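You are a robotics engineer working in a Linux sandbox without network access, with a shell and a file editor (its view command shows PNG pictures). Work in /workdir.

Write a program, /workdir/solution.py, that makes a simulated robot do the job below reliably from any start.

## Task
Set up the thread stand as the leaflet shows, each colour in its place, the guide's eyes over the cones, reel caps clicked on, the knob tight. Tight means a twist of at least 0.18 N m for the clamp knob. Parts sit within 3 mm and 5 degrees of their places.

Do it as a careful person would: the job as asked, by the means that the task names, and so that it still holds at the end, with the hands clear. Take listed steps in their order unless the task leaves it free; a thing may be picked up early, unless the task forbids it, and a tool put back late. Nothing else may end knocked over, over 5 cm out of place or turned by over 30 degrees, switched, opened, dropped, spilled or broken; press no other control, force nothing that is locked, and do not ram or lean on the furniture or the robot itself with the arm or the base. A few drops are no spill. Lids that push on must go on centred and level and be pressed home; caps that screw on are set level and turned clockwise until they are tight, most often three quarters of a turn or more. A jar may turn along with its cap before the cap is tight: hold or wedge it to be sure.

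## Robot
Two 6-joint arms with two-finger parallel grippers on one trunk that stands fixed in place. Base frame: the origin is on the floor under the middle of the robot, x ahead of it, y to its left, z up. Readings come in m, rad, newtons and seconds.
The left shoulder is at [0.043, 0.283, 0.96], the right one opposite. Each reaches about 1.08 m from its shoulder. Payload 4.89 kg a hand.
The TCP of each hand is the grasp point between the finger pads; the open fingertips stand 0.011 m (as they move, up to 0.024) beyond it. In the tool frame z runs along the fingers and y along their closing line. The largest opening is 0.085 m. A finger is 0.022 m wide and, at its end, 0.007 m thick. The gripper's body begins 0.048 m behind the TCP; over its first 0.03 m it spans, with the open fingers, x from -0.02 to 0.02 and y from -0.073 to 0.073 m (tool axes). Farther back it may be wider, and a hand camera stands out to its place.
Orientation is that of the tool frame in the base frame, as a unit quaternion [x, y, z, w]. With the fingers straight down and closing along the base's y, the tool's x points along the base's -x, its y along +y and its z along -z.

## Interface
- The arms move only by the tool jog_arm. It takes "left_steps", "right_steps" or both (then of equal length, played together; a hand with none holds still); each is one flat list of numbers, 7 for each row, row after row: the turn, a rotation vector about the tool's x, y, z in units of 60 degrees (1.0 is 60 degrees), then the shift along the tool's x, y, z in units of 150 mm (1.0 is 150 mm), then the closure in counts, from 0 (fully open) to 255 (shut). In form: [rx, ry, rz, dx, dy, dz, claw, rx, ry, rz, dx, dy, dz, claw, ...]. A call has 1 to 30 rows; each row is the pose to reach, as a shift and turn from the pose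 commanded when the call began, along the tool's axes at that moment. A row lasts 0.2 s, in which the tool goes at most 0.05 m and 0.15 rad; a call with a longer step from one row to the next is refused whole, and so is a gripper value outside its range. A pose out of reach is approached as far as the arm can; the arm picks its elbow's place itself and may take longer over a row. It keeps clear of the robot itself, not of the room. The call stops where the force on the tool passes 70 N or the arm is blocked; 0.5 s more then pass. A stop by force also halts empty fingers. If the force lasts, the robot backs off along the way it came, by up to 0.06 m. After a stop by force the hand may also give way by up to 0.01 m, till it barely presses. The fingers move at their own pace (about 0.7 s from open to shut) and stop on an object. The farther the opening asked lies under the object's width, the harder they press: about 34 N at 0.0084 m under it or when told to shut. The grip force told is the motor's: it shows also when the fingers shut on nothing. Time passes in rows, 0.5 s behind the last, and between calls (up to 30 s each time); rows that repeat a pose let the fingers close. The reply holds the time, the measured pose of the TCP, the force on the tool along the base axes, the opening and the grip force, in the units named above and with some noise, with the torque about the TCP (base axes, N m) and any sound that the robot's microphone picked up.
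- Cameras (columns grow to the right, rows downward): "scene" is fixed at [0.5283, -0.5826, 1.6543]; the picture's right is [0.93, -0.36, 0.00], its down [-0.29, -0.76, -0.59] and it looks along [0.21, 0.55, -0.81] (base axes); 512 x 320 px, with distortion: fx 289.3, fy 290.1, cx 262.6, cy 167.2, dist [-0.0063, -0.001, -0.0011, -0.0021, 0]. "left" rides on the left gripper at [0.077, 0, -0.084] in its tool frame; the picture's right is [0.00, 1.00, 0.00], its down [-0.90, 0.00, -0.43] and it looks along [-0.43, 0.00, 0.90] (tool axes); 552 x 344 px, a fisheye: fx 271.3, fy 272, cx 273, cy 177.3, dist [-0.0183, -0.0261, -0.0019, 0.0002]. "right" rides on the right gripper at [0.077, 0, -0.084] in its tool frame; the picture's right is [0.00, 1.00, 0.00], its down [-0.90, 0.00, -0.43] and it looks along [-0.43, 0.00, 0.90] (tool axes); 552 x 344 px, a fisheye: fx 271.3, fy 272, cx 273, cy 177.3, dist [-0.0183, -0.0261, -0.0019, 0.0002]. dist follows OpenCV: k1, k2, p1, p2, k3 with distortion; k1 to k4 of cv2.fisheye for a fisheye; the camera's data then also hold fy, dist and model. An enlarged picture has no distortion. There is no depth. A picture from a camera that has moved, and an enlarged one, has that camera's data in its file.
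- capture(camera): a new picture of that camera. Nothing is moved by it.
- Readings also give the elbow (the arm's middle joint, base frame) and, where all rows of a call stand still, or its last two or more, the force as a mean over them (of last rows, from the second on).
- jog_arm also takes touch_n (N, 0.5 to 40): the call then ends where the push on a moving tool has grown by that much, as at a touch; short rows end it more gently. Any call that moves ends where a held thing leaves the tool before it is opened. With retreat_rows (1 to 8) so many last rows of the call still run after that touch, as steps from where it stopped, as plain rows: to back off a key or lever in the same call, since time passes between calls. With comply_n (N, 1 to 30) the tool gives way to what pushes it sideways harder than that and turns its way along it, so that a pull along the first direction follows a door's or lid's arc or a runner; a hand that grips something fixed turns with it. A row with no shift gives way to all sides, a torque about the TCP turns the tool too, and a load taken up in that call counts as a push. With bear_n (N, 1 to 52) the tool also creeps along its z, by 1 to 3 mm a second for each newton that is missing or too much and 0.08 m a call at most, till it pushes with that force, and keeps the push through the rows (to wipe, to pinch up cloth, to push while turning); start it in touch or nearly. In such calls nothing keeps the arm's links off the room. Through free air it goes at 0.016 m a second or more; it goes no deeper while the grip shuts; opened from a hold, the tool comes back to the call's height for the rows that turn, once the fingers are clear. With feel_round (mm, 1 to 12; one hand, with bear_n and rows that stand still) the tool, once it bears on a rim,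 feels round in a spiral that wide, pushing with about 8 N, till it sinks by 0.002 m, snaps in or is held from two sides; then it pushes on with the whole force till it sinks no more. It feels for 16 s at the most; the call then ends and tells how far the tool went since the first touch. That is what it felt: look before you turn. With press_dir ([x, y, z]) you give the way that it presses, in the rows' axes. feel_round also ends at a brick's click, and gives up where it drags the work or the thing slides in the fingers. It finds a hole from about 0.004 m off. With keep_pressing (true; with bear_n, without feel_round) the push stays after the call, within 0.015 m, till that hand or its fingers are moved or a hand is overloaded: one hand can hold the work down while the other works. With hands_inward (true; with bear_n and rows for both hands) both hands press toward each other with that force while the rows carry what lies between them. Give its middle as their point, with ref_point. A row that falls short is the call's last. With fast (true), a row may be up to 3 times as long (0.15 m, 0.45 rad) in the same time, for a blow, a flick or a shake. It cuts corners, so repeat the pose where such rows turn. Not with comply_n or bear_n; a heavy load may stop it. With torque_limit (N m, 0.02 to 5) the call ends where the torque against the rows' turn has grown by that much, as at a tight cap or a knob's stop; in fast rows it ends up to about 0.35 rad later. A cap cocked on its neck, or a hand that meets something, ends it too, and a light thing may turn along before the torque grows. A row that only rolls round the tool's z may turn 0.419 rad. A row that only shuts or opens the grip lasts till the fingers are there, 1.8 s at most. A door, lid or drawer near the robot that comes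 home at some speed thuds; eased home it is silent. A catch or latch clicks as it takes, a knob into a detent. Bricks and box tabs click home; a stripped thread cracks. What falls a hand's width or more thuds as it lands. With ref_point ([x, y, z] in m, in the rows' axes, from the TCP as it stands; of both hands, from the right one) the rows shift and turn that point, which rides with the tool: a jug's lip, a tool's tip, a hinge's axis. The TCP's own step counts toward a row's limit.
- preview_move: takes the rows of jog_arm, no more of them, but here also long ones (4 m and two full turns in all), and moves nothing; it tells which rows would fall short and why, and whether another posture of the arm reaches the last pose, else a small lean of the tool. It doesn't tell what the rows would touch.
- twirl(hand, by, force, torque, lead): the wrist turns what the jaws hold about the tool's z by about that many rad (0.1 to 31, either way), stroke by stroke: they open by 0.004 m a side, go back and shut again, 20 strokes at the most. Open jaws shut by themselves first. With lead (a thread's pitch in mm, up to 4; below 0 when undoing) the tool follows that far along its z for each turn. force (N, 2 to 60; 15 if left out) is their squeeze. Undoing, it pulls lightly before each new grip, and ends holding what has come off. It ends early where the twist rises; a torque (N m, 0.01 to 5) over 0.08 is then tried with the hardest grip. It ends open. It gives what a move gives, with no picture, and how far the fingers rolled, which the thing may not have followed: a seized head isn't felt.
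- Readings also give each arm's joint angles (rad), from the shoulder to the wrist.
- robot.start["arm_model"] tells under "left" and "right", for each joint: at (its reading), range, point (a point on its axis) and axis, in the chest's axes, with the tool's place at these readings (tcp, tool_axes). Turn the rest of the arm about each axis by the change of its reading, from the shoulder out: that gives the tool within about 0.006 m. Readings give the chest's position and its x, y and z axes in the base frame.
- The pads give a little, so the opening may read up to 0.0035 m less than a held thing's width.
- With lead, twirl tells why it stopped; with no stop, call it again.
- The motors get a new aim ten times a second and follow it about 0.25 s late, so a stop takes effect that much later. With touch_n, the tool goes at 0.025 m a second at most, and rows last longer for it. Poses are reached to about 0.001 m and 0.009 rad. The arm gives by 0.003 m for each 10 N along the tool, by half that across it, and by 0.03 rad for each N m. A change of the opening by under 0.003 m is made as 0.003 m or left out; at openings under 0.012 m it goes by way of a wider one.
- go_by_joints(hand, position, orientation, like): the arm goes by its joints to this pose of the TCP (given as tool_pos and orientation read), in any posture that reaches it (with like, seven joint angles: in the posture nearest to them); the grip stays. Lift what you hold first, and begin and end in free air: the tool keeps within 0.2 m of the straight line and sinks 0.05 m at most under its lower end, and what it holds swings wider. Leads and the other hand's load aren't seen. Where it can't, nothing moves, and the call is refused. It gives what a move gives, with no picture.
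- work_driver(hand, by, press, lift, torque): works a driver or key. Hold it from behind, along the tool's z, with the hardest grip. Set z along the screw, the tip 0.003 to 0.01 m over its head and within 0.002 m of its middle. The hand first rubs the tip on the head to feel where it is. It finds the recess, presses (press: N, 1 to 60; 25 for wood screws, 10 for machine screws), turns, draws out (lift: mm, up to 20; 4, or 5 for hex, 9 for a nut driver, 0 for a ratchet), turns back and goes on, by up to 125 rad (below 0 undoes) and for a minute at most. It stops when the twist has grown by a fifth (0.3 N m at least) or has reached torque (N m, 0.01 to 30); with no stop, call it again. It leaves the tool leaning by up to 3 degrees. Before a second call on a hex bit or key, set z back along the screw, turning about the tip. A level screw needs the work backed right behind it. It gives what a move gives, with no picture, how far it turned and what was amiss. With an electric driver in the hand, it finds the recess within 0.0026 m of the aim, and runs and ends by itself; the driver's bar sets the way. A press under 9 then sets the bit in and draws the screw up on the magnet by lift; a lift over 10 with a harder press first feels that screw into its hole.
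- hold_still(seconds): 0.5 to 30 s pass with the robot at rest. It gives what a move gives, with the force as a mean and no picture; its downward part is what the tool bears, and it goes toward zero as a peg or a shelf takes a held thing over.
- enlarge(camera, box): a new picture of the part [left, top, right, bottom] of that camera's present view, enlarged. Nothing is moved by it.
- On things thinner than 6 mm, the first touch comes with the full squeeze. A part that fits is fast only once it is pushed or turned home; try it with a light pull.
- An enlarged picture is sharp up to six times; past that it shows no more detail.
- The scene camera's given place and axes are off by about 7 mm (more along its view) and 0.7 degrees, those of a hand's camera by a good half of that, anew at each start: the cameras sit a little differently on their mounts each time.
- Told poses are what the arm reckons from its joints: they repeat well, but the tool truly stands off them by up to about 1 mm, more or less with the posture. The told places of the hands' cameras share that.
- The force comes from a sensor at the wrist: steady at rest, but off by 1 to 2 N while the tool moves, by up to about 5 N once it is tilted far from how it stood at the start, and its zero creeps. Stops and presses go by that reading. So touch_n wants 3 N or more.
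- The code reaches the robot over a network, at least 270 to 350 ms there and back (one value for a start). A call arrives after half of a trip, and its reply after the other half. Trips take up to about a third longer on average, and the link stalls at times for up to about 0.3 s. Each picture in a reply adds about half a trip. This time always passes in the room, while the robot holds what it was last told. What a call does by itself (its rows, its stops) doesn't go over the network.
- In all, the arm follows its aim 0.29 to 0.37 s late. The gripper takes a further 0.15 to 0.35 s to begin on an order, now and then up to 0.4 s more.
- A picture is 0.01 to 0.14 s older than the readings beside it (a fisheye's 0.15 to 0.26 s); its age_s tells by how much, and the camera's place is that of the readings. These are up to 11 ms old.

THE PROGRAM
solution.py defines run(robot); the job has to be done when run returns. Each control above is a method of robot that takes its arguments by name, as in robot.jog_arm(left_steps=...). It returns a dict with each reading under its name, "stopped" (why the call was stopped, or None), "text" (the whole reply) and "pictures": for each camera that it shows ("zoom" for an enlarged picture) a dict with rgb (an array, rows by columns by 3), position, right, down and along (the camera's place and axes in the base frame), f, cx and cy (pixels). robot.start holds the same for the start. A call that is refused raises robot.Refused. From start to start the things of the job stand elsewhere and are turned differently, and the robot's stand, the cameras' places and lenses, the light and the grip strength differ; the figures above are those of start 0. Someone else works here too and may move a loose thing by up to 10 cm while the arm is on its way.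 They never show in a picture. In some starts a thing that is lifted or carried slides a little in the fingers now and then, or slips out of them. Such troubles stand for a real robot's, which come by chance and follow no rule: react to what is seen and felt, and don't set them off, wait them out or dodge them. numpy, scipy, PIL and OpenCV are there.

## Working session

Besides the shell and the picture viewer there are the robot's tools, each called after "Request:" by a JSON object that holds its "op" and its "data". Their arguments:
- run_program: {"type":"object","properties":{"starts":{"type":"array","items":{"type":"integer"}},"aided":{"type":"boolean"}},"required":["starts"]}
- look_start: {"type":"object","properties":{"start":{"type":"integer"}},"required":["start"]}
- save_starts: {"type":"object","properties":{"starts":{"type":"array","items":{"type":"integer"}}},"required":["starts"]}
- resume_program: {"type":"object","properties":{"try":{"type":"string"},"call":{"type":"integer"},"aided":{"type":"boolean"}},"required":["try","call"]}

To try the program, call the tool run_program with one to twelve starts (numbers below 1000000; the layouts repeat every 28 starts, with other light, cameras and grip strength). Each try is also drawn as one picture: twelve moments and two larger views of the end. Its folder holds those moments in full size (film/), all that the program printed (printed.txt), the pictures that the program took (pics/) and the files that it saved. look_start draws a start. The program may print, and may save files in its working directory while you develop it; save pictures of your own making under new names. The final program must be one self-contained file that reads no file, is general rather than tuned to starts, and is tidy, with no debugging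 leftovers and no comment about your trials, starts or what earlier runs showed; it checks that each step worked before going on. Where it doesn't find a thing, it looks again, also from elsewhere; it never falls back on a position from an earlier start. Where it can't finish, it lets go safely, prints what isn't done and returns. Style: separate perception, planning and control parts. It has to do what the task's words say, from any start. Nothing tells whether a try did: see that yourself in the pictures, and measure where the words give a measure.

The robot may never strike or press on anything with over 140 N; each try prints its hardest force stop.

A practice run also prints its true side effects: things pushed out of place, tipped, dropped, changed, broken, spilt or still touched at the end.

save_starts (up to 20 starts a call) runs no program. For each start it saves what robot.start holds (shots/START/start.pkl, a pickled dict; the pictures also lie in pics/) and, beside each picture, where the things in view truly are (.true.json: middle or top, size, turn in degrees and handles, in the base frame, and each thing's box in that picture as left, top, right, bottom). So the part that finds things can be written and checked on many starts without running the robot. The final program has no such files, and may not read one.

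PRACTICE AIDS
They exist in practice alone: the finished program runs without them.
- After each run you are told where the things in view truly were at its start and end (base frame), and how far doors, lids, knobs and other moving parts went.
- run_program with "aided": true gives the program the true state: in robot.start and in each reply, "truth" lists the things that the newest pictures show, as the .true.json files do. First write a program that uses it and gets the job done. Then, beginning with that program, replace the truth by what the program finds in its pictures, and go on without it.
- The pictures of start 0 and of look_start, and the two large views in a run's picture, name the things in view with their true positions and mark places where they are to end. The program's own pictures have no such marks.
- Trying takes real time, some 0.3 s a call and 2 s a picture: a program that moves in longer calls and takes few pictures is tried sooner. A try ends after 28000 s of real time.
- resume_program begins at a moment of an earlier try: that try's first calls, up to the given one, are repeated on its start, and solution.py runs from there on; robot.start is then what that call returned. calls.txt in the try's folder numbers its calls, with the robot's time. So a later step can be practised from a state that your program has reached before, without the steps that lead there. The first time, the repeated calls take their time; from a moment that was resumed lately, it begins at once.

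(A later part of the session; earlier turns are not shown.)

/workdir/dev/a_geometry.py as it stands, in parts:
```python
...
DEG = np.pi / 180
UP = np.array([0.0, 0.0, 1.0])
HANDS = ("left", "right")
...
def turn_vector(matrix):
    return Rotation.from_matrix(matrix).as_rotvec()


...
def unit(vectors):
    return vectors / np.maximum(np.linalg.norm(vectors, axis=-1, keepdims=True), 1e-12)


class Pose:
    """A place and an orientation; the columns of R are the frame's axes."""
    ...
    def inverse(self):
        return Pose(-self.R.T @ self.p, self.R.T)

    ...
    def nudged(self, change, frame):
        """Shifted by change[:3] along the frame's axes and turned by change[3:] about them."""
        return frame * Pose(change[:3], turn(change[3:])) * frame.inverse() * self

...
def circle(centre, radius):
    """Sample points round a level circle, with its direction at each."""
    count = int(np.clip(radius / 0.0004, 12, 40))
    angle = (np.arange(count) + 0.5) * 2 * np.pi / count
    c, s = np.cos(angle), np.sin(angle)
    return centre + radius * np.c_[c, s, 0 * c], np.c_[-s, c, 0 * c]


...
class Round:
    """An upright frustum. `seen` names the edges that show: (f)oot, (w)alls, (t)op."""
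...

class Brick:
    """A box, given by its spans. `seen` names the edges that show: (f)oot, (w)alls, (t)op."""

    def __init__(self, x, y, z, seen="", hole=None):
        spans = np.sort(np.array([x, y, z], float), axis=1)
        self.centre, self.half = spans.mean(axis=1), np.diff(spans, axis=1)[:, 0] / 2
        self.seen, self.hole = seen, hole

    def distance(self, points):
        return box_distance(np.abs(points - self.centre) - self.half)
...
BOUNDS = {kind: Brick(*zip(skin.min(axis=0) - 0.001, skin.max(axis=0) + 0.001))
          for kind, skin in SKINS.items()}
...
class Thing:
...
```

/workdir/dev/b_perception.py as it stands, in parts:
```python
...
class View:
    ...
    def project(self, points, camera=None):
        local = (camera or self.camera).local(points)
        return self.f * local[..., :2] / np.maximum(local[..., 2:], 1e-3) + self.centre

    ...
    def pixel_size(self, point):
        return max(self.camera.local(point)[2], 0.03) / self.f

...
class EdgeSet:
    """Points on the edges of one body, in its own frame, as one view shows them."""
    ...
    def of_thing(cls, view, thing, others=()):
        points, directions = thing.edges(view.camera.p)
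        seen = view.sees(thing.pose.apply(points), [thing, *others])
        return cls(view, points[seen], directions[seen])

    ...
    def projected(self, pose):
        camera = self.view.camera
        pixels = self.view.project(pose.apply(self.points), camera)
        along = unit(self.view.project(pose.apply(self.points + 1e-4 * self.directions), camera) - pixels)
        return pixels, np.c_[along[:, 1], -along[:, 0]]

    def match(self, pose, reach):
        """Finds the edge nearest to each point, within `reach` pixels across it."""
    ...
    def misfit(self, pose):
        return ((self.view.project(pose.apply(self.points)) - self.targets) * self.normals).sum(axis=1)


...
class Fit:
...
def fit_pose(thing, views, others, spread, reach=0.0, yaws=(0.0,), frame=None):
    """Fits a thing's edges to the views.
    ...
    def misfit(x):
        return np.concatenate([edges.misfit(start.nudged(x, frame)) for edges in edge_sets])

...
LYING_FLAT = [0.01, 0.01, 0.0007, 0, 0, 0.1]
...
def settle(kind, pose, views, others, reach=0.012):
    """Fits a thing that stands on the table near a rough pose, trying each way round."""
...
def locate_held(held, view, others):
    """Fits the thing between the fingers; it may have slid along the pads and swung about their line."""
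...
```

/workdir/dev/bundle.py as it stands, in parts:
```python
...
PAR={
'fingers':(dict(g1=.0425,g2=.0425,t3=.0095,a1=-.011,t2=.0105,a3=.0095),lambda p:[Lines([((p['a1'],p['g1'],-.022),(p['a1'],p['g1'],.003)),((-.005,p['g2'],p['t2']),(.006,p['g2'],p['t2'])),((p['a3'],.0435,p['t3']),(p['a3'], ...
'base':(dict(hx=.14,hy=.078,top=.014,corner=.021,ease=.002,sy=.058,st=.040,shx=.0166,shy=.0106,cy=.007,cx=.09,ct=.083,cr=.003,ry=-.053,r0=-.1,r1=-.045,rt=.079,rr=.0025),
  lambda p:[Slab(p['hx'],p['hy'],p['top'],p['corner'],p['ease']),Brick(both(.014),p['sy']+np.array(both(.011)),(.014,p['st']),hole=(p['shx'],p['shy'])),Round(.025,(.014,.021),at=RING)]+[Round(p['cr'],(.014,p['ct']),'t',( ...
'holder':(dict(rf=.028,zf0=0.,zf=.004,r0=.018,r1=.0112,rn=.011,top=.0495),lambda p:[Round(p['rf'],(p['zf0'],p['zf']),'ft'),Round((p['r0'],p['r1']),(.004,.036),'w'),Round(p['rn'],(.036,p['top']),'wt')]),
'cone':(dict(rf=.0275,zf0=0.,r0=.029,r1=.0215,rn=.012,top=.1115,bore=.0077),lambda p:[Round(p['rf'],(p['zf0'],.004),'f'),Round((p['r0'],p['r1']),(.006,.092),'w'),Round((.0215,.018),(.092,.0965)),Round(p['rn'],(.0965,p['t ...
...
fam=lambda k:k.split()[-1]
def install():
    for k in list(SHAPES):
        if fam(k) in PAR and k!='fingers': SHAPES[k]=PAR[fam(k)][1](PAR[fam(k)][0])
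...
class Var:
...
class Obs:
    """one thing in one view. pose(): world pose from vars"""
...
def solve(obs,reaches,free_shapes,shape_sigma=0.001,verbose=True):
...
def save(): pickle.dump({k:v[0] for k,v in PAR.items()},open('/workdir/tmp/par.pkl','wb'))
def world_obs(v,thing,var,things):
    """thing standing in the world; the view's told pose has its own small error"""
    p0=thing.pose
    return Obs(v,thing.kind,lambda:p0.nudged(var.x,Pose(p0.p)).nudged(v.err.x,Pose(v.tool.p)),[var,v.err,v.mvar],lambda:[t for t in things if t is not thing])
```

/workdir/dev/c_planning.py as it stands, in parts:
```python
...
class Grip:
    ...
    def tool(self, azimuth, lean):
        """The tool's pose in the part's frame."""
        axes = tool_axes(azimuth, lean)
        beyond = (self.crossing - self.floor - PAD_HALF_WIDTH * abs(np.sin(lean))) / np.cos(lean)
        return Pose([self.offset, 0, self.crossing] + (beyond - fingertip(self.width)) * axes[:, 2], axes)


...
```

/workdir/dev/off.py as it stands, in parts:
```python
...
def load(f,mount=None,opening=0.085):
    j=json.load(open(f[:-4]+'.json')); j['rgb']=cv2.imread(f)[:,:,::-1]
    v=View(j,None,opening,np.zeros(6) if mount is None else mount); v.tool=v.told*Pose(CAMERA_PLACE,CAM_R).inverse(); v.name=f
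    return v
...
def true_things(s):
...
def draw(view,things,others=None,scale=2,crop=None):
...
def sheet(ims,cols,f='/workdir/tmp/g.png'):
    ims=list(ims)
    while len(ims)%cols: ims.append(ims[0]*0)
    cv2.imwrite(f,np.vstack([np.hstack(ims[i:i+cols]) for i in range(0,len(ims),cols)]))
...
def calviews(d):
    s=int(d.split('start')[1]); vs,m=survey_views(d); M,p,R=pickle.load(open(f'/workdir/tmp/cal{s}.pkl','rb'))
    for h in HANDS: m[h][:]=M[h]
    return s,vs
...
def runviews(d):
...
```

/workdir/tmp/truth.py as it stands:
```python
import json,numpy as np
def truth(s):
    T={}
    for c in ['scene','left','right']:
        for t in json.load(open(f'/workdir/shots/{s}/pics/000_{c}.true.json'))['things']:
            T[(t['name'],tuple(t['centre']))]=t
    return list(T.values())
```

View /workdir/runs/012_start0/film.png

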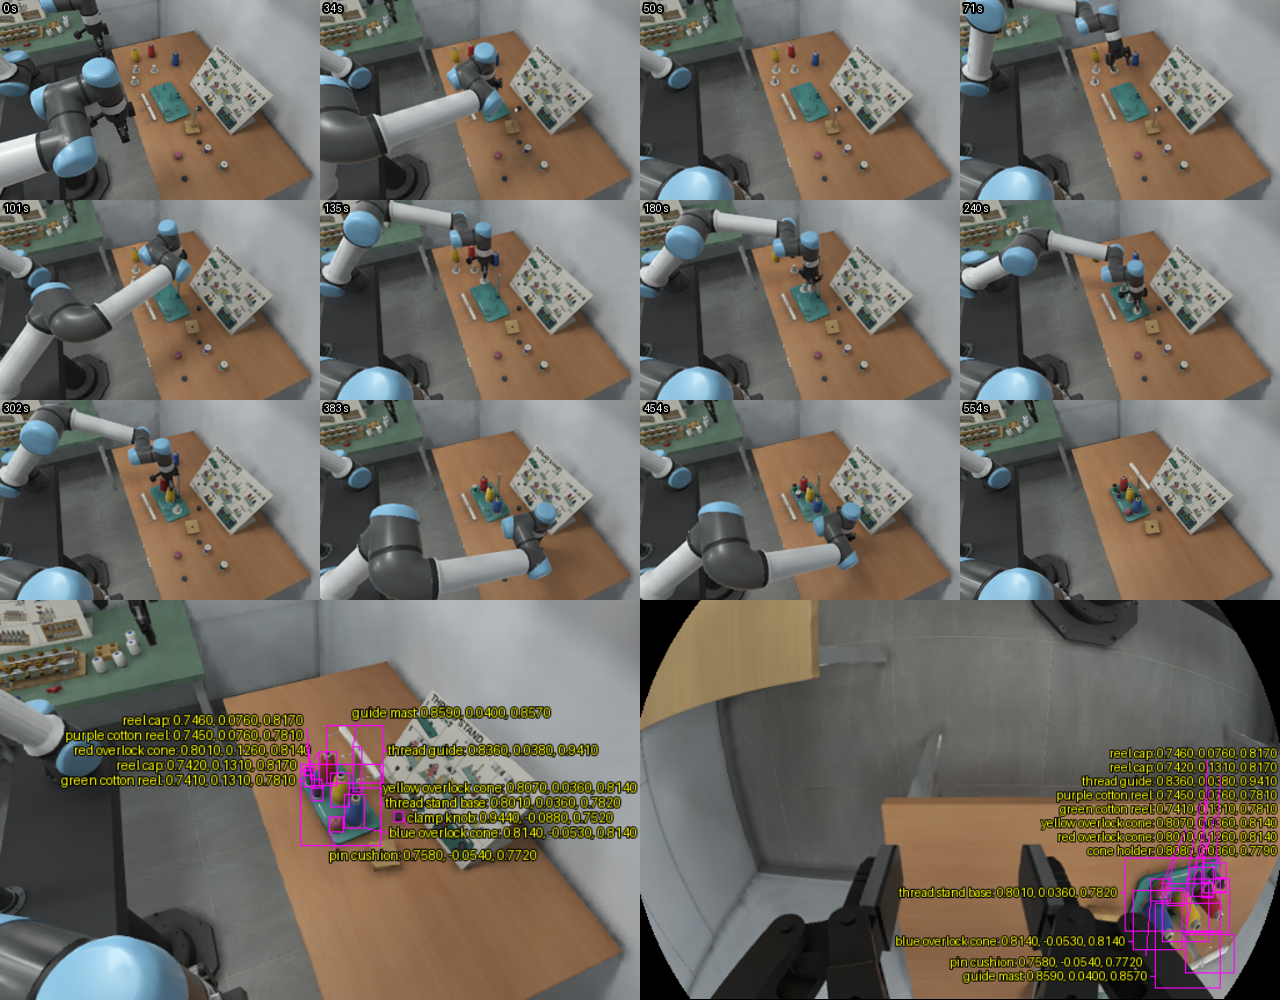

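```bash
cd /workdir; cat > tmp/b2.py <<'EOF'
exec(open('/workdir/dev/bundle.py').read())
MM=pickle.load(open('tmp/mounts.pkl','rb'))
obs=[];runs=[]
for d in ['runs/010_start1','runs/010_start3','runs/011_start4','runs/011_start9','runs/012_start0','runs/012_start2']:
    s=int(d.split('start')[1]); T=true_things(s); M=MM[d]
    if '012' in d: va=runviews(d); vs=va[:12]
    else:
        _,vs=calviews(d); va=vs
        for i,v in enumerate(vs): v.hand='right' if i in(1,3) else 'left'
    MV={h:Var([.005]*3+[.007]*3,M[h]) for h in HANDS}
    TV={t:Var([.0015,.0015,.0002,0,0,.01 if t.kind in('base','guide','mast') else .2 if t.kind=='block' else 0]) for t in T}
    for v in va: v.mount=M[v.hand]; v.mvar=MV[v.hand]; v.err=Var([.0004]*3+[.0007]*3)
    for t in T:
        if t.kind=='block': t.pose=settle('block',t.pose,vs[:4],[x for x in T if x is not t],0.004).pose; t.pose.p[2]=.74
    for v in vs:
        obs.append(Obs(v,'fingers',lambda v=v:v.tool,[v.mvar]))
        for t in T: obs.append(world_obs(v,t,TV[t],T))
    if d.endswith('012_start0'):
        mounted={}
        for i,v in enumerate(va[12:]):
            print(i+12,v.hand,v.held and v.held.kind,len(v.things),'%.3f'%v.opening)
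            world=list(v.things)+([Thing(v.held.kind,v.tool*v.held.pose)] if v.held else [])
            bv=Var([.003,.003,.0002,0,0,.01])
            for t in v.things:
                if np.linalg.norm(t.pose.p-v.tool.p)>0.22: continue
                tr=[x for x in T if x.kind==t.kind and np.linalg.norm(x.pose.p-t.pose.p)<0.006 and x.kind!='base']
                if tr: obs.append(Obs(v,t.kind,lambda p0=tr[0].pose,var=TV[tr[0]],v=v:p0.nudged(var.x,Pose(p0.p)).nudged(v.err.x,Pose(v.tool.p)),[TV[tr[0]],v.err,v.mvar],lambda t=t,w=world:[x for x in w if x is not t]))
                else:
                    z={'base':0,'cone':.018,'cap':.069,'guide':.194}.get(fam(t.kind),.014); t.pose.p[2]=.74+z
                    obs.append(world_obs(v,t,Var([.002,.002,.0002,0,0,.02 if t.kind in('base','guide','mast') else 0]),world))
solve(obs,(8,4),[]); use=solve(obs,(4,3,2,2),['holder','cone','reel','cap','cushion','knob','block','guide','mast'])
save()
import collections
c=collections.defaultdict(list)
for o in use: c[fam(o.kind)].append((o.e.found*(np.abs(o.e.misfit(o.pose()))<1.5)).mean())
print({k:(len(v),round(np.mean(v),2)) for k,v in c.items()})
EOF
cp tmp/par.pkl tmp/par0.pkl; time python tmp/b2.py 2>&1 | tail -14
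```

```text
reach 4 obs 719 median|r| 0.227
reach 3 obs 719 median|r| 0.208
reach 2 obs 718 median|r| 0.196
reach 2 obs 716 median|r| 0.194
holder rf=28.15(0.02) zf0=3.33(0.10) zf=3.34(0.10) r0=17.87(0.07) r1=11.54(0.07) rn=10.90(0.02) top=48.65(0.10)
cone rf=26.97(0.13) zf0=-0.51(0.22) r0=29.23(0.04) r1=21.19(0.04) rn=12.02(0.03) top=111.56(0.14) bore=6.78(0.06)
reel rf=15.09(0.04) zf0=2.12(0.16) r=13.90(0.03) rt=15.24(0.03) top=54.21(0.12)
cap rf=14.06(0.02) zf0=0.82(0.13) zf=0.85(0.13) rn=7.24(0.04) top=14.55(0.13)
cushion r=18.35(0.12) z0=-3.38(0.33) z1=23.57(0.32) d0=19.89(0.29) d1=17.83(0.29)
knob rs=8.42(0.14) z0=-0.13(0.27) r=13.97(0.04) z1=13.37(0.20) top=23.12(0.17)
block hx=39.94(0.16) hy=34.90(0.13) top=32.22(0.35) corner=4.00(1.00) ease=2.54(0.51)
guide hx=104.83(0.07) hy=9.05(0.02) top=14.48(0.23) ease=3.01(0.22) h0=11.18(0.09) h1=7.18(0.06) ht=13.71(0.13) ey=-49.88(0.03) er=5.95(0.02) ez=7.08(0.12)
mast hx=8.01(0.05) hy=5.06(0.04) z0=0.00(1.00) sh=178.98(0.19) tx=5.83(0.11) ty=3.56(0.06) tt=192.27(0.21) r=3.02(0.08)
{'fingers': (56, np.float32(0.9)), 'base': (76, np.float32(0.96)), 'holder': (137, np.float32(0.92)), 'cone': (96, np.float32(0.89)), 'guide': (70, np.float32(0.95)), 'reel': (73, np.float32(0.89)), 'cushion': (22, np.float32(0.72)), 'mast': (38, np.float32(0.79)), 'block': (47, np.float32(0.62)), 'cap': (65, np.float32(0.92)), 'knob': (36, np.float32(0.87))}
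real	0m36.767s
user	0m35.719s
sys	0m1.266s
```

```bash
cd /workdir; python - <<'EOF'
import sys; sys.path.insert(0,'tmp')
from truth import truth
for t in truth(0): print({k:v for k,v in t.items() if k!='box'})
EOF
```

```text
{'name': 'thread stand base', 'centre': [0.8, 0.034, 0.782], 'size': [0.28, 0.156, 0.084], 'yaw': -86.0, 'tilt': 0, 'foot_top_z': [0.74, 0.824]}
{'name': 'cone holder', 'centre': [0.802, 0.322, 0.765], 'size': [0.056, 0.056, 0.05], 'yaw': -60.0, 'tilt': 0, 'foot_top_z': [0.74, 0.79]}
{'name': 'cone holder', 'centre': [0.643, 0.265, 0.765], 'size': [0.056, 0.056, 0.05], 'yaw': -168.0, 'tilt': 0, 'foot_top_z': [0.74, 0.79]}
{'name': 'cone holder', 'centre': [0.682, 0.366, 0.765], 'size': [0.056, 0.056, 0.05], 'yaw': -71.0, 'tilt': 0, 'foot_top_z': [0.74, 0.79]}
{'name': 'red overlock cone', 'centre': [0.836, 0.478, 0.796], 'size': [0.058, 0.058, 0.112], 'yaw': 150.0, 'tilt': 0, 'foot_top_z': [0.74, 0.852]}
{'name': 'yellow overlock cone', 'centre': [0.711, 0.474, 0.796], 'size': [0.058, 0.058, 0.112], 'yaw': -37.0, 'tilt': 0, 'foot_top_z': [0.74, 0.852]}
{'name': 'blue overlock cone', 'centre': [0.968, 0.331, 0.796], 'size': [0.058, 0.058, 0.112], 'yaw': 147.0, 'tilt': 0, 'foot_top_z': [0.74, 0.852]}
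{'name': 'green cotton reel', 'centre': [0.892, -0.436, 0.767], 'size': [0.03, 0.03, 0.055], 'yaw': 107.0, 'tilt': 0, 'foot_top_z': [0.74, 0.795]}
{'name': 'purple cotton reel', 'centre': [0.861, -0.333, 0.767], 'size': [0.03, 0.03, 0.055], 'yaw': 36.0, 'tilt': 0, 'foot_top_z': [0.74, 0.795]}
{'name': 'pin cushion', 'centre': [0.712, -0.306, 0.758], 'size': [0.04, 0.04, 0.037], 'yaw': -17.0, 'tilt': 0, 'foot_top_z': [0.74, 0.777]}
{'name': 'guide mast', 'centre': [0.848, -0.189, 0.849], 'size': [0.016, 0.01, 0.205], 'yaw': -104.0, 'tilt': 0, 'foot_top_z': [0.746, 0.951]}
{'name': 'thread guide', 'centre': [0.645, 0.037, 0.747], 'size': [0.21, 0.065, 0.014], 'yaw': -86.0, 'tilt': 0, 'foot_top_z': [0.74, 0.754]}
{'name': 'reel cap', 'centre': [0.699, -0.418, 0.748], 'size': [0.028, 0.028, 0.016], 'yaw': 113.0, 'tilt': 0, 'foot_top_z': [0.74, 0.756]}
{'name': 'reel cap', 'centre': [0.851, -0.277, 0.748], 'size': [0.028, 0.028, 0.016], 'yaw': 162.0, 'tilt': 0, 'foot_top_z': [0.74, 0.756]}
{'name': 'clamp knob', 'centre': [0.944, -0.088, 0.752], 'size': [0.028, 0.028, 0.025], 'yaw': -18.0, 'tilt': 0, 'foot_top_z': [0.74, 0.765]}
```

```bash
cd /workdir; cat > tmp/t10.py <<'EOF'
exec(open('/workdir/dev/bundle.py').read())
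install()
MM=pickle.load(open('tmp/mounts.pkl','rb')); d='runs/012_start0'
va=runviews(d); ims=[]
for v in va: v.mount=MM[d][v.hand]
def crop(v,t,T,scale=3,half=None):
    im=draw(v,[t],T,scale=1) if 0 else None
    c=v.project(t.middle); r=int(np.linalg.norm(BOUNDS[t.kind].half)/v.pixel_size(t.middle)*1.05)
    s=420/(2*r); A=np.float32([[s,0,210-s*c[0]],[0,s,210-s*c[1]]])
    im=cv2.warpAffine((v.rgb[:,:,::-1]*255).astype(np.uint8),A,(420,420),flags=cv2.INTER_CUBIC)
    e=EdgeSet.of_thing(v,t,[o for o in T if o is not t]); e.match(t.pose,2.5); ok=(e.found>0.5)&(np.abs(e.misfit(t.pose))<1.5)
    for u,o in zip(e.projected(t.pose)[0],ok): cv2.circle(im,tuple(np.round((A[:,:2]@u+A[:,2])*8).astype(int)),10,(0,255,0) if o else (0,0,255),-1,cv2.LINE_AA,3)
    return im[::-1,::-1]
for i,k in [(int(a.split(':')[0]),a.split(':')[1]) for a in sys.argv[1:]]:
    v=va[i]
    if v.held and k=='held':
        f=locate_held(v.held,v,v.things); t=Thing(v.held.kind,f.pose); print(i,t.kind,f.support,f.count,1000*((v.tool.inverse()*f.pose).p-v.held.pose.p),turn_vector(f.pose.R@(v.tool*v.held.pose).R.T)/DEG)
    else:
        t=min([t for t in v.things if k in t.kind],key=lambda t:np.linalg.norm(t.pose.p-v.tool.p)); f=fit_pose(t,[v],v.things,LYING_FLAT[:5]+[0],0.005); t.pose=f.pose; print(i,k,f.support,f.count)
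    ims.append(crop(v,t,v.things+[t]))
sheet(ims,3)
EOF
python - <<'EOF'
exec(open('/workdir/dev/off.py').read())
print([(i,v.held and v.held.kind) for i,v in enumerate(runviews('runs/012_start0')) if v.held])
EOF
python tmp/t10.py 15:holder 16:held 33:reel 34:held 39:cap 40:held 45:cushion 46:held 25:held
```

```text
[(13, 'mast'), (16, 'holder'), (19, 'holder'), (22, 'holder'), (25, 'red cone'), (28, 'yellow cone'), (31, 'blue cone'), (34, 'green reel'), (37, 'purple reel'), (40, 'cap'), (43, 'cap'), (46, 'cushion'), (49, 'guide')]
15 holder 0.85177463 123
16 holder 0.83870965 62 [ 0.2791 -0.6883  3.5321] [0.8506 4.0319 0.0098]
33 reel 0.976432 86
34 green reel 0.93333334 60 [ 2.626  -0.3433 -1.9922] [0.4207 1.4682 0.0049]
39 cap 0.85934204 88
40 cap 0.98335105 18 [ 0.8408 -0.1492 -1.0137] [-0.0394 -0.3158  0.0007]
45 cushion 0.5381016 51
46 cushion 0.8108108 37 [ 3.7491 -0.6699 -7.9274] [ 0.2023 -7.6628  0.0397]
25 red cone 0.7666039 73 [-1.9204  0.0203 -1.8904] [-0.3242 -1.6578  0.0054]
```

View /workdir/tmp/g.png

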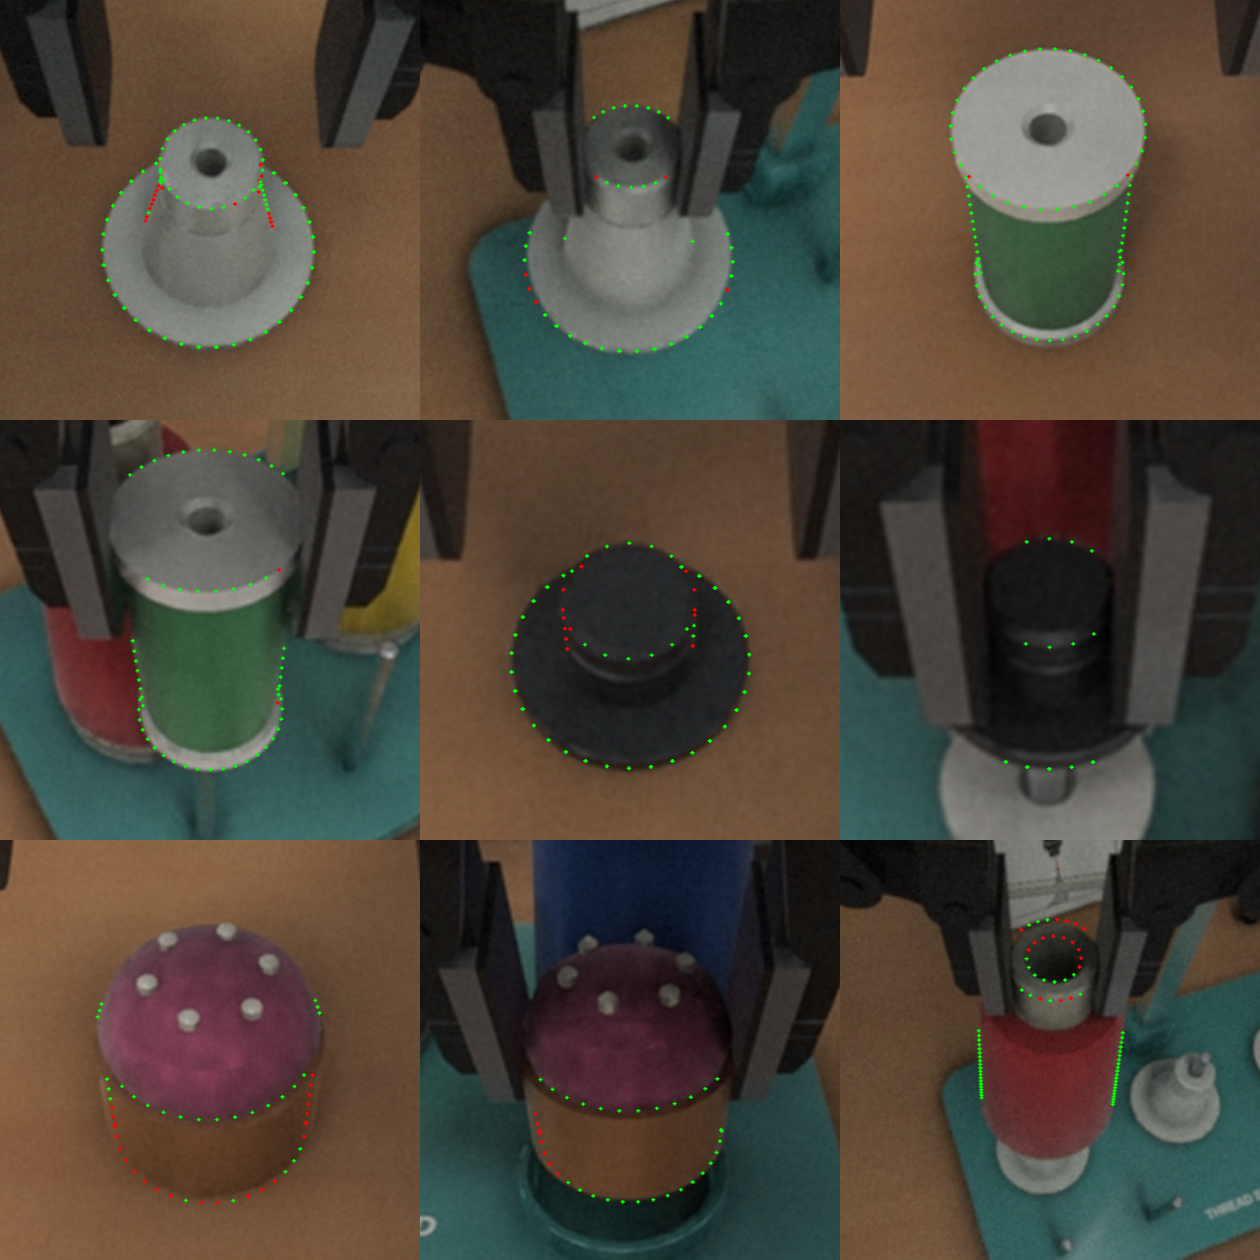

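```bash
cd /workdir; python - <<'EOF'
import re
s=open('dev/a_geometry.py').read()
s=s.replace('''class Brick:
    """A box, given''','''class Dome(Round):
    """The upper half of a spheroid; its outline shows."""

    def __init__(self, radius, heights):
        super().__init__((radius, 0.45 * radius), heights)
        self.centre = np.array([0, 0, heights[0]])
        self.axes = np.array([radius, radius, heights[1] - heights[0]])

    def edges(self, eye):
        sight = (eye - self.centre) / self.axes
        level = unit(np.cross(UP, sight) + [1e-9, 0, 0])
        upward = np.cross(unit(sight), level)
        angle = np.linspace(0, np.pi, 24)[:, None]
        rim = np.sqrt(1 - 1 / (sight @ sight)) * (np.cos(angle) * level + np.sin(angle) * upward)
        yield (self.centre + self.axes * (sight / (sight @ sight) + rim),
               unit(self.axes * (np.cos(angle) * upward - np.sin(angle) * level)))


class Brick:
    """A box, given''')
open('dev/a_geometry.py','w').write(s)
s=open('dev/bundle.py').read()
a=s.index("'holder':"); b=s.index("'knob':")
s=s[:a]+"""'holder':(dict(rf=.028,zf=.0034,rn=.011,top=.0487,bore=.0038),lambda p:[Round(p['rf'],(0,p['zf']),'t'),Round((.0179,.0115),(.0034,.036)),Round(p['rn'],(.036,p['top']),'wt',bore=p['bore'])]),
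'cone':(dict(rf=.027,r0=.0292,z0=.006,r1=.0212,r2=.0125,z2=.0975,rn=.012,top=.1115,bore=.0068),lambda p:[Round(p['rf'],(0,.004),'f'),Round((p['r0'],p['r1']),(p['z0'],.092),'fw'),Round((.0212,.018),(.092,.0965)),Round(p['rn'],(p['z2'],p['top']),'fwt',bore=p['bore'])]),
'reel':(dict(rf=.0151,zf0=0.002,r=.0139,z0=.004,rt=.0152,z1=.0515,top=.0542,bore=.003),lambda p:[Round(p['rf'],(p['zf0'],.0035),'f'),Round(p['r'],(p['z0'],.0515),'fw'),Round(p['rt'],(p['z1'],p['top']),'ft',bore=p['bore'])]),
'cap':(dict(rf=.014,zf=.0008,rn=.0073,top=.0146),lambda p:[Round(p['rf'],(0,p['zf']),'t'),Round(p['rn'],(.0008,p['top']),'t')]),
'cushion':(dict(r=.0195,zb=0.0005,rb=.0188,zr=.0225,rd=.0193,zd=.024,zt=.035),lambda p:[Round(p['r'],(p['zb'],.02),'f'),Round(p['rb'],(.02,p['zr']),'t'),Dome(p['rd'],(p['zd'],p['zt']))]),
"""+s[b:]
open('dev/bundle.py','w').write(s)
EOF
cp tmp/par0.pkl tmp/par.pkl; python - <<'EOF'
import pickle
p=pickle.load(open('/workdir/tmp/par.pkl','rb')); p={k:v for k,v in p.items() if k in('fingers','base')}; pickle.dump(p,open('/workdir/tmp/par.pkl','wb'))
EOF
python tmp/b2.py 2>&1 | tail -10; python tmp/t10.py 15:holder 16:held 33:reel 34:held 24:red 40:held 45:cushion 46:held 25:held
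```

```text
holder rf=28.15(0.02) zf=3.26(0.11) rn=10.90(0.02) top=48.58(0.10) bore=3.22(0.04)
cone rf=22.40(0.10) r0=28.66(0.03) z0=10.59(0.14) r1=21.27(0.04) r2=12.50(1.00) z2=94.99(0.13) rn=12.14(0.03) top=110.54(0.12) bore=6.77(0.06)
reel rf=15.15(0.03) zf0=2.93(0.15) r=13.81(0.02) z0=6.09(0.14) rt=15.26(0.02) z1=51.48(0.13) top=54.17(0.11) bore=3.01(0.06)
cap rf=14.06(0.03) zf=0.74(0.14) rn=7.25(0.04) top=14.48(0.14)
cushion r=20.02(0.16) zb=-1.20(0.35) rb=18.86(0.07) zr=25.06(0.24) rd=18.50(0.16) zd=24.74(0.68) zt=37.85(0.50)
knob rs=8.42(0.14) z0=-0.24(0.27) r=13.97(0.04) z1=13.25(0.20) top=23.01(0.17)
block hx=39.95(0.16) hy=34.91(0.13) top=32.11(0.35) corner=4.00(1.00) ease=2.53(0.51)
guide hx=104.84(0.07) hy=9.05(0.02) top=14.39(0.23) ease=2.97(0.22) h0=11.19(0.09) h1=7.18(0.06) ht=13.66(0.13) ey=-49.89(0.03) er=5.95(0.02) ez=7.04(0.12)
mast hx=8.02(0.05) hy=5.06(0.04) z0=0.00(1.00) sh=178.87(0.19) tx=5.84(0.11) ty=3.56(0.06) tt=192.16(0.21) r=3.02(0.08)
{'fingers': (56, np.float32(0.9)), 'base': (76, np.float32(0.96)), 'holder': (138, np.float32(0.94)), 'cone': (97, np.float32(0.86)), 'guide': (70, np.float32(0.95)), 'reel': (73, np.float32(0.92)), 'cushion': (21, np.float32(0.86)), 'mast': (38, np.float32(0.79)), 'block': (47, np.float32(0.61)), 'cap': (63, np.float32(0.94)), 'knob': (36, np.float32(0.87))}
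15 holder 0.91961104 81
16 holder 0.80633134 50 [ 0.3686 -0.2213  0.7969] [ 0.4006  0.5978 -0.0007]
33 reel 0.95035464 141
34 green reel 0.79 100 [ 2.0582 -0.2129 -2.2515] [-0.1966 -0.1544  0.0002]
24 red 0.9083131 141
40 cap 0.9768463 13 [ 0.7372 -0.1427 -0.9822] [-0.0434 -0.3694  0.0009]
45 cushion 0.6695374 79
46 cushion 0.9019608 51 [ 0.4932 -0.1072 -1.0317] [ 0.5892 -7.0618  0.0263]
25 red cone 0.86139065 103 [-0.8655  0.137  -0.7636] [ 0.0853 -0.7251 -0.0065]
```

View /workdir/tmp/g.png

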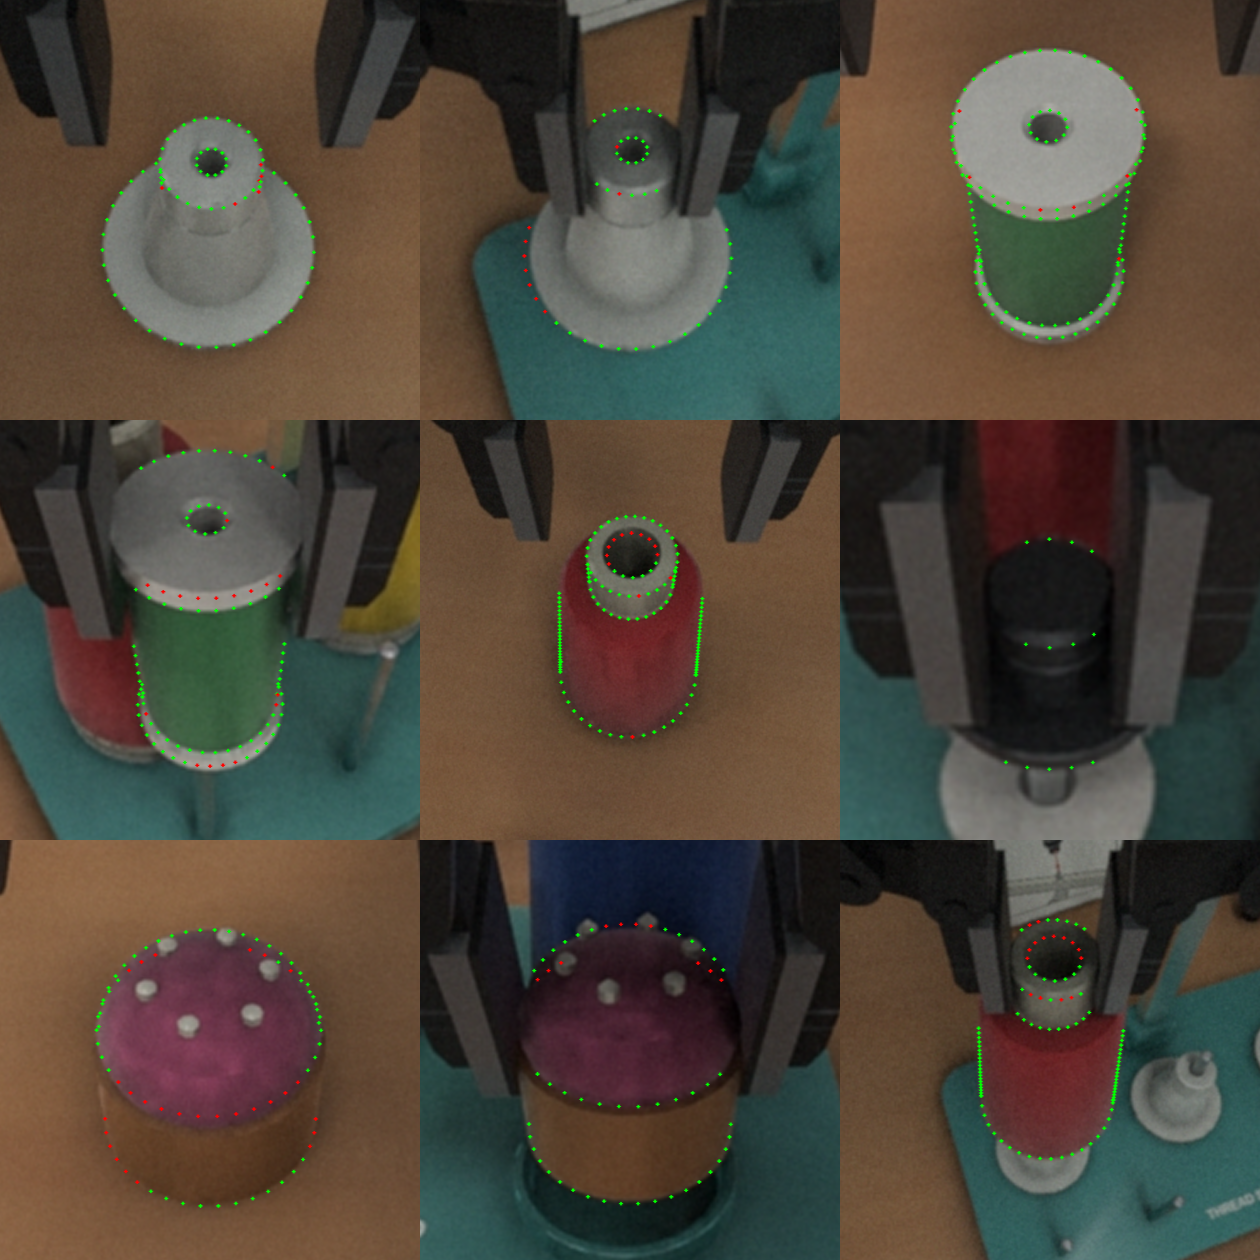

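```bash
cd /workdir; python - <<'EOF'
s=open('dev/a_geometry.py').read()
s=s.replace('''        self.axes = np.array([radius, radius, heights[1] - heights[0]])
''','''        self.axes = np.array([radius, radius, heights[1] - heights[0]])

    def distance(self, points):
        return (np.linalg.norm((points - self.centre) / self.axes, axis=-1) - 1) * self.axes[2]
''')
open('dev/a_geometry.py','w').write(s)
s=open('dev/bundle.py').read()
a=s.index("'cone':"); b=s.index("'reel':")
s=s[:a]+"""'cone':(dict(r0=.0287,z0=.0106,r1=.0212,z2=.095,rn=.012,top=.111),lambda p:[Round(.025,(0,.0106)),Round((p['r0'],p['r1']),(p['z0'],.092),'fw'),Round((.0212,.018),(.092,.095)),Round(p['rn'],(p['z2'],p['top']),'fwt')]),
"""+s[b:]
a=s.index("'cushion':"); b=s.index("'knob':")
s=s[:a]+"""'cushion':(dict(r=.02,zb=0.0,rb=.019,zr=.0235,rd=.0188,zd=.0235,zt=.0355),lambda p:[Round(p['r'],(p['zb'],.02),'f'),Round(p['rb'],(.02,p['zr']),'t'),Dome(p['rd'],(p['zd'],p['zt']))]),
"""+s[b:]
open('dev/bundle.py','w').write(s)
import pickle
p=pickle.load(open('/workdir/tmp/par.pkl','rb')); del p['cushion']; pickle.dump(p,open('/workdir/tmp/par.pkl','wb'))
EOF
python tmp/b2.py 2>&1 | tail -10; python tmp/t10.py 45:cushion 46:held 47:cushion  13:held 49:held 48:guide
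```

```text
holder rf=28.15(0.02) zf=3.33(0.11) rn=10.90(0.02) top=48.65(0.10) bore=3.21(0.04)
cone r0=28.66(0.03) z0=10.79(0.15) r1=21.26(0.04) z2=95.10(0.14) rn=12.17(0.03) top=110.37(0.13)
reel rf=15.15(0.03) zf0=3.09(0.15) r=13.81(0.02) z0=6.22(0.14) rt=15.26(0.02) z1=51.59(0.13) top=54.24(0.12) bore=3.01(0.06)
cap rf=14.06(0.03) zf=0.77(0.14) rn=7.25(0.04) top=14.51(0.14)
cushion r=20.12(0.15) zb=-1.10(0.34) rb=18.64(0.08) zr=24.46(0.27) rd=18.54(0.16) zd=24.55(0.69) zt=37.76(0.50)
knob rs=8.43(0.14) z0=-0.26(0.27) r=13.97(0.04) z1=13.21(0.20) top=22.96(0.17)
block hx=39.80(0.17) hy=34.76(0.13) top=31.74(0.34) corner=4.00(1.00) ease=1.53(0.50)
guide hx=104.84(0.07) hy=9.06(0.02) top=14.51(0.23) ease=3.07(0.22) h0=11.18(0.09) h1=7.17(0.06) ht=13.70(0.13) ey=-49.88(0.03) er=5.95(0.02) ez=7.08(0.12)
mast hx=8.01(0.05) hy=5.06(0.04) z0=0.00(1.00) sh=178.80(0.19) tx=5.85(0.11) ty=3.56(0.06) tt=192.15(0.22) r=3.02(0.08)
{'fingers': (56, np.float32(0.9)), 'base': (76, np.float32(0.96)), 'holder': (138, np.float32(0.94)), 'cone': (96, np.float32(0.95)), 'guide': (71, np.float32(0.95)), 'reel': (72, np.float32(0.92)), 'cushion': (22, np.float32(0.84)), 'mast': (38, np.float32(0.79)), 'block': (47, np.float32(0.62)), 'cap': (63, np.float32(0.94)), 'knob': (36, np.float32(0.87))}
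45 cushion 0.6892524 68
46 cushion 0.9583333 48 [ 0.4148 -0.0774 -0.7728] [ 0.5945 -6.609   0.0272]
47 cushion 0.8333333 48
13 mast 0.83849716 78 [-1.3424 -0.4792  0.1402] [-0.0269 -0.1042  0.0029]
49 guide 0.96428573 56 [-0.0815  0.1201  0.6102] [ 0.2068  0.1741 -0.3691]
48 guide 0.9954905 73
```

View /workdir/tmp/g.png

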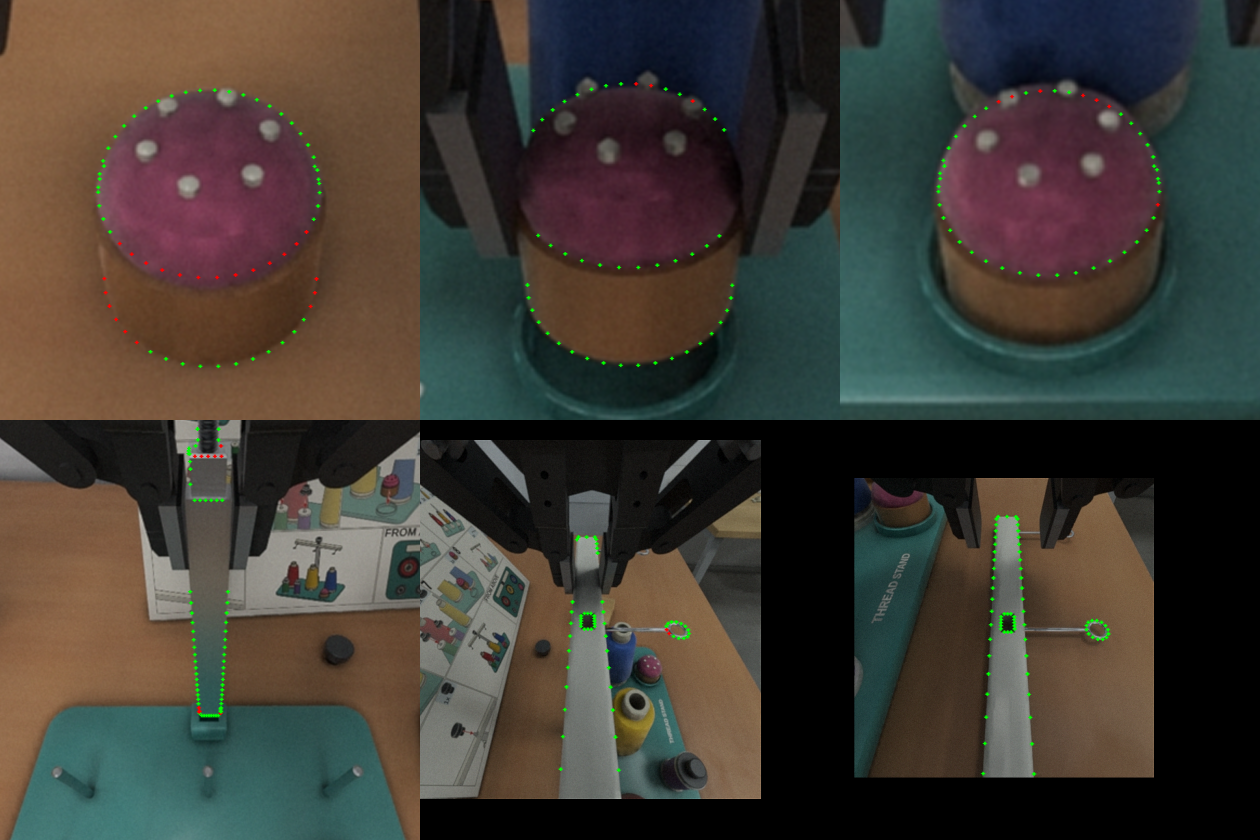

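```bash
cd /workdir; cat > tmp/t11.py <<'EOF'
exec(open('/workdir/dev/bundle.py').read())
MM=pickle.load(open('tmp/mounts.pkl','rb')); d='runs/012_start0'
va=runviews(d)
for v in va: v.mount=MM[d][v.hand]
res=[]
for rb,zr,zt in itertools.product((.0186,.019,.0194),(.021,.022,.023,.024),(.034,.0355,.037)):
    PAR['cushion'][0].update(r=.02,zb=0,rb=rb,zr=zr,rd=rb-.0001,zd=zr,zt=zt); install(); S=[]
    for i in(45,46,47):
        v=va[i]; t=Thing('cushion',v.tool*v.held.pose) if v.held else [t for t in v.things if t.kind=='cushion'][0]
        if i==45: t.pose.p[2]=.74
        f=fit_pose(t,[v],v.things,[.003,.003,.0005,0,0,0],.004); S.append(f.support)
    res.append((sum(S),rb,zr,zt,np.round(S,2)))
for r in sorted(res,key=lambda r:-r[0])[:6]: print(r)
EOF
python tmp/t11.py
```

```text
(np.float32(2.607095), 0.0194, 0.022, 0.037, array([0.71, 0.94, 0.96], dtype=float32))
(np.float32(2.5906682), 0.0194, 0.023, 0.037, array([0.74, 0.89, 0.96], dtype=float32))
(np.float32(2.5431123), 0.019, 0.022, 0.037, array([0.73, 0.86, 0.96], dtype=float32))
(np.float32(2.4610949), 0.0194, 0.021, 0.037, array([0.74, 0.77, 0.96], dtype=float32))
(np.float32(2.404052), 0.019, 0.021, 0.037, array([0.69, 0.8 , 0.91], dtype=float32))
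(np.float32(2.3547428), 0.0194, 0.024, 0.037, array([0.71, 0.79, 0.85], dtype=float32))
```

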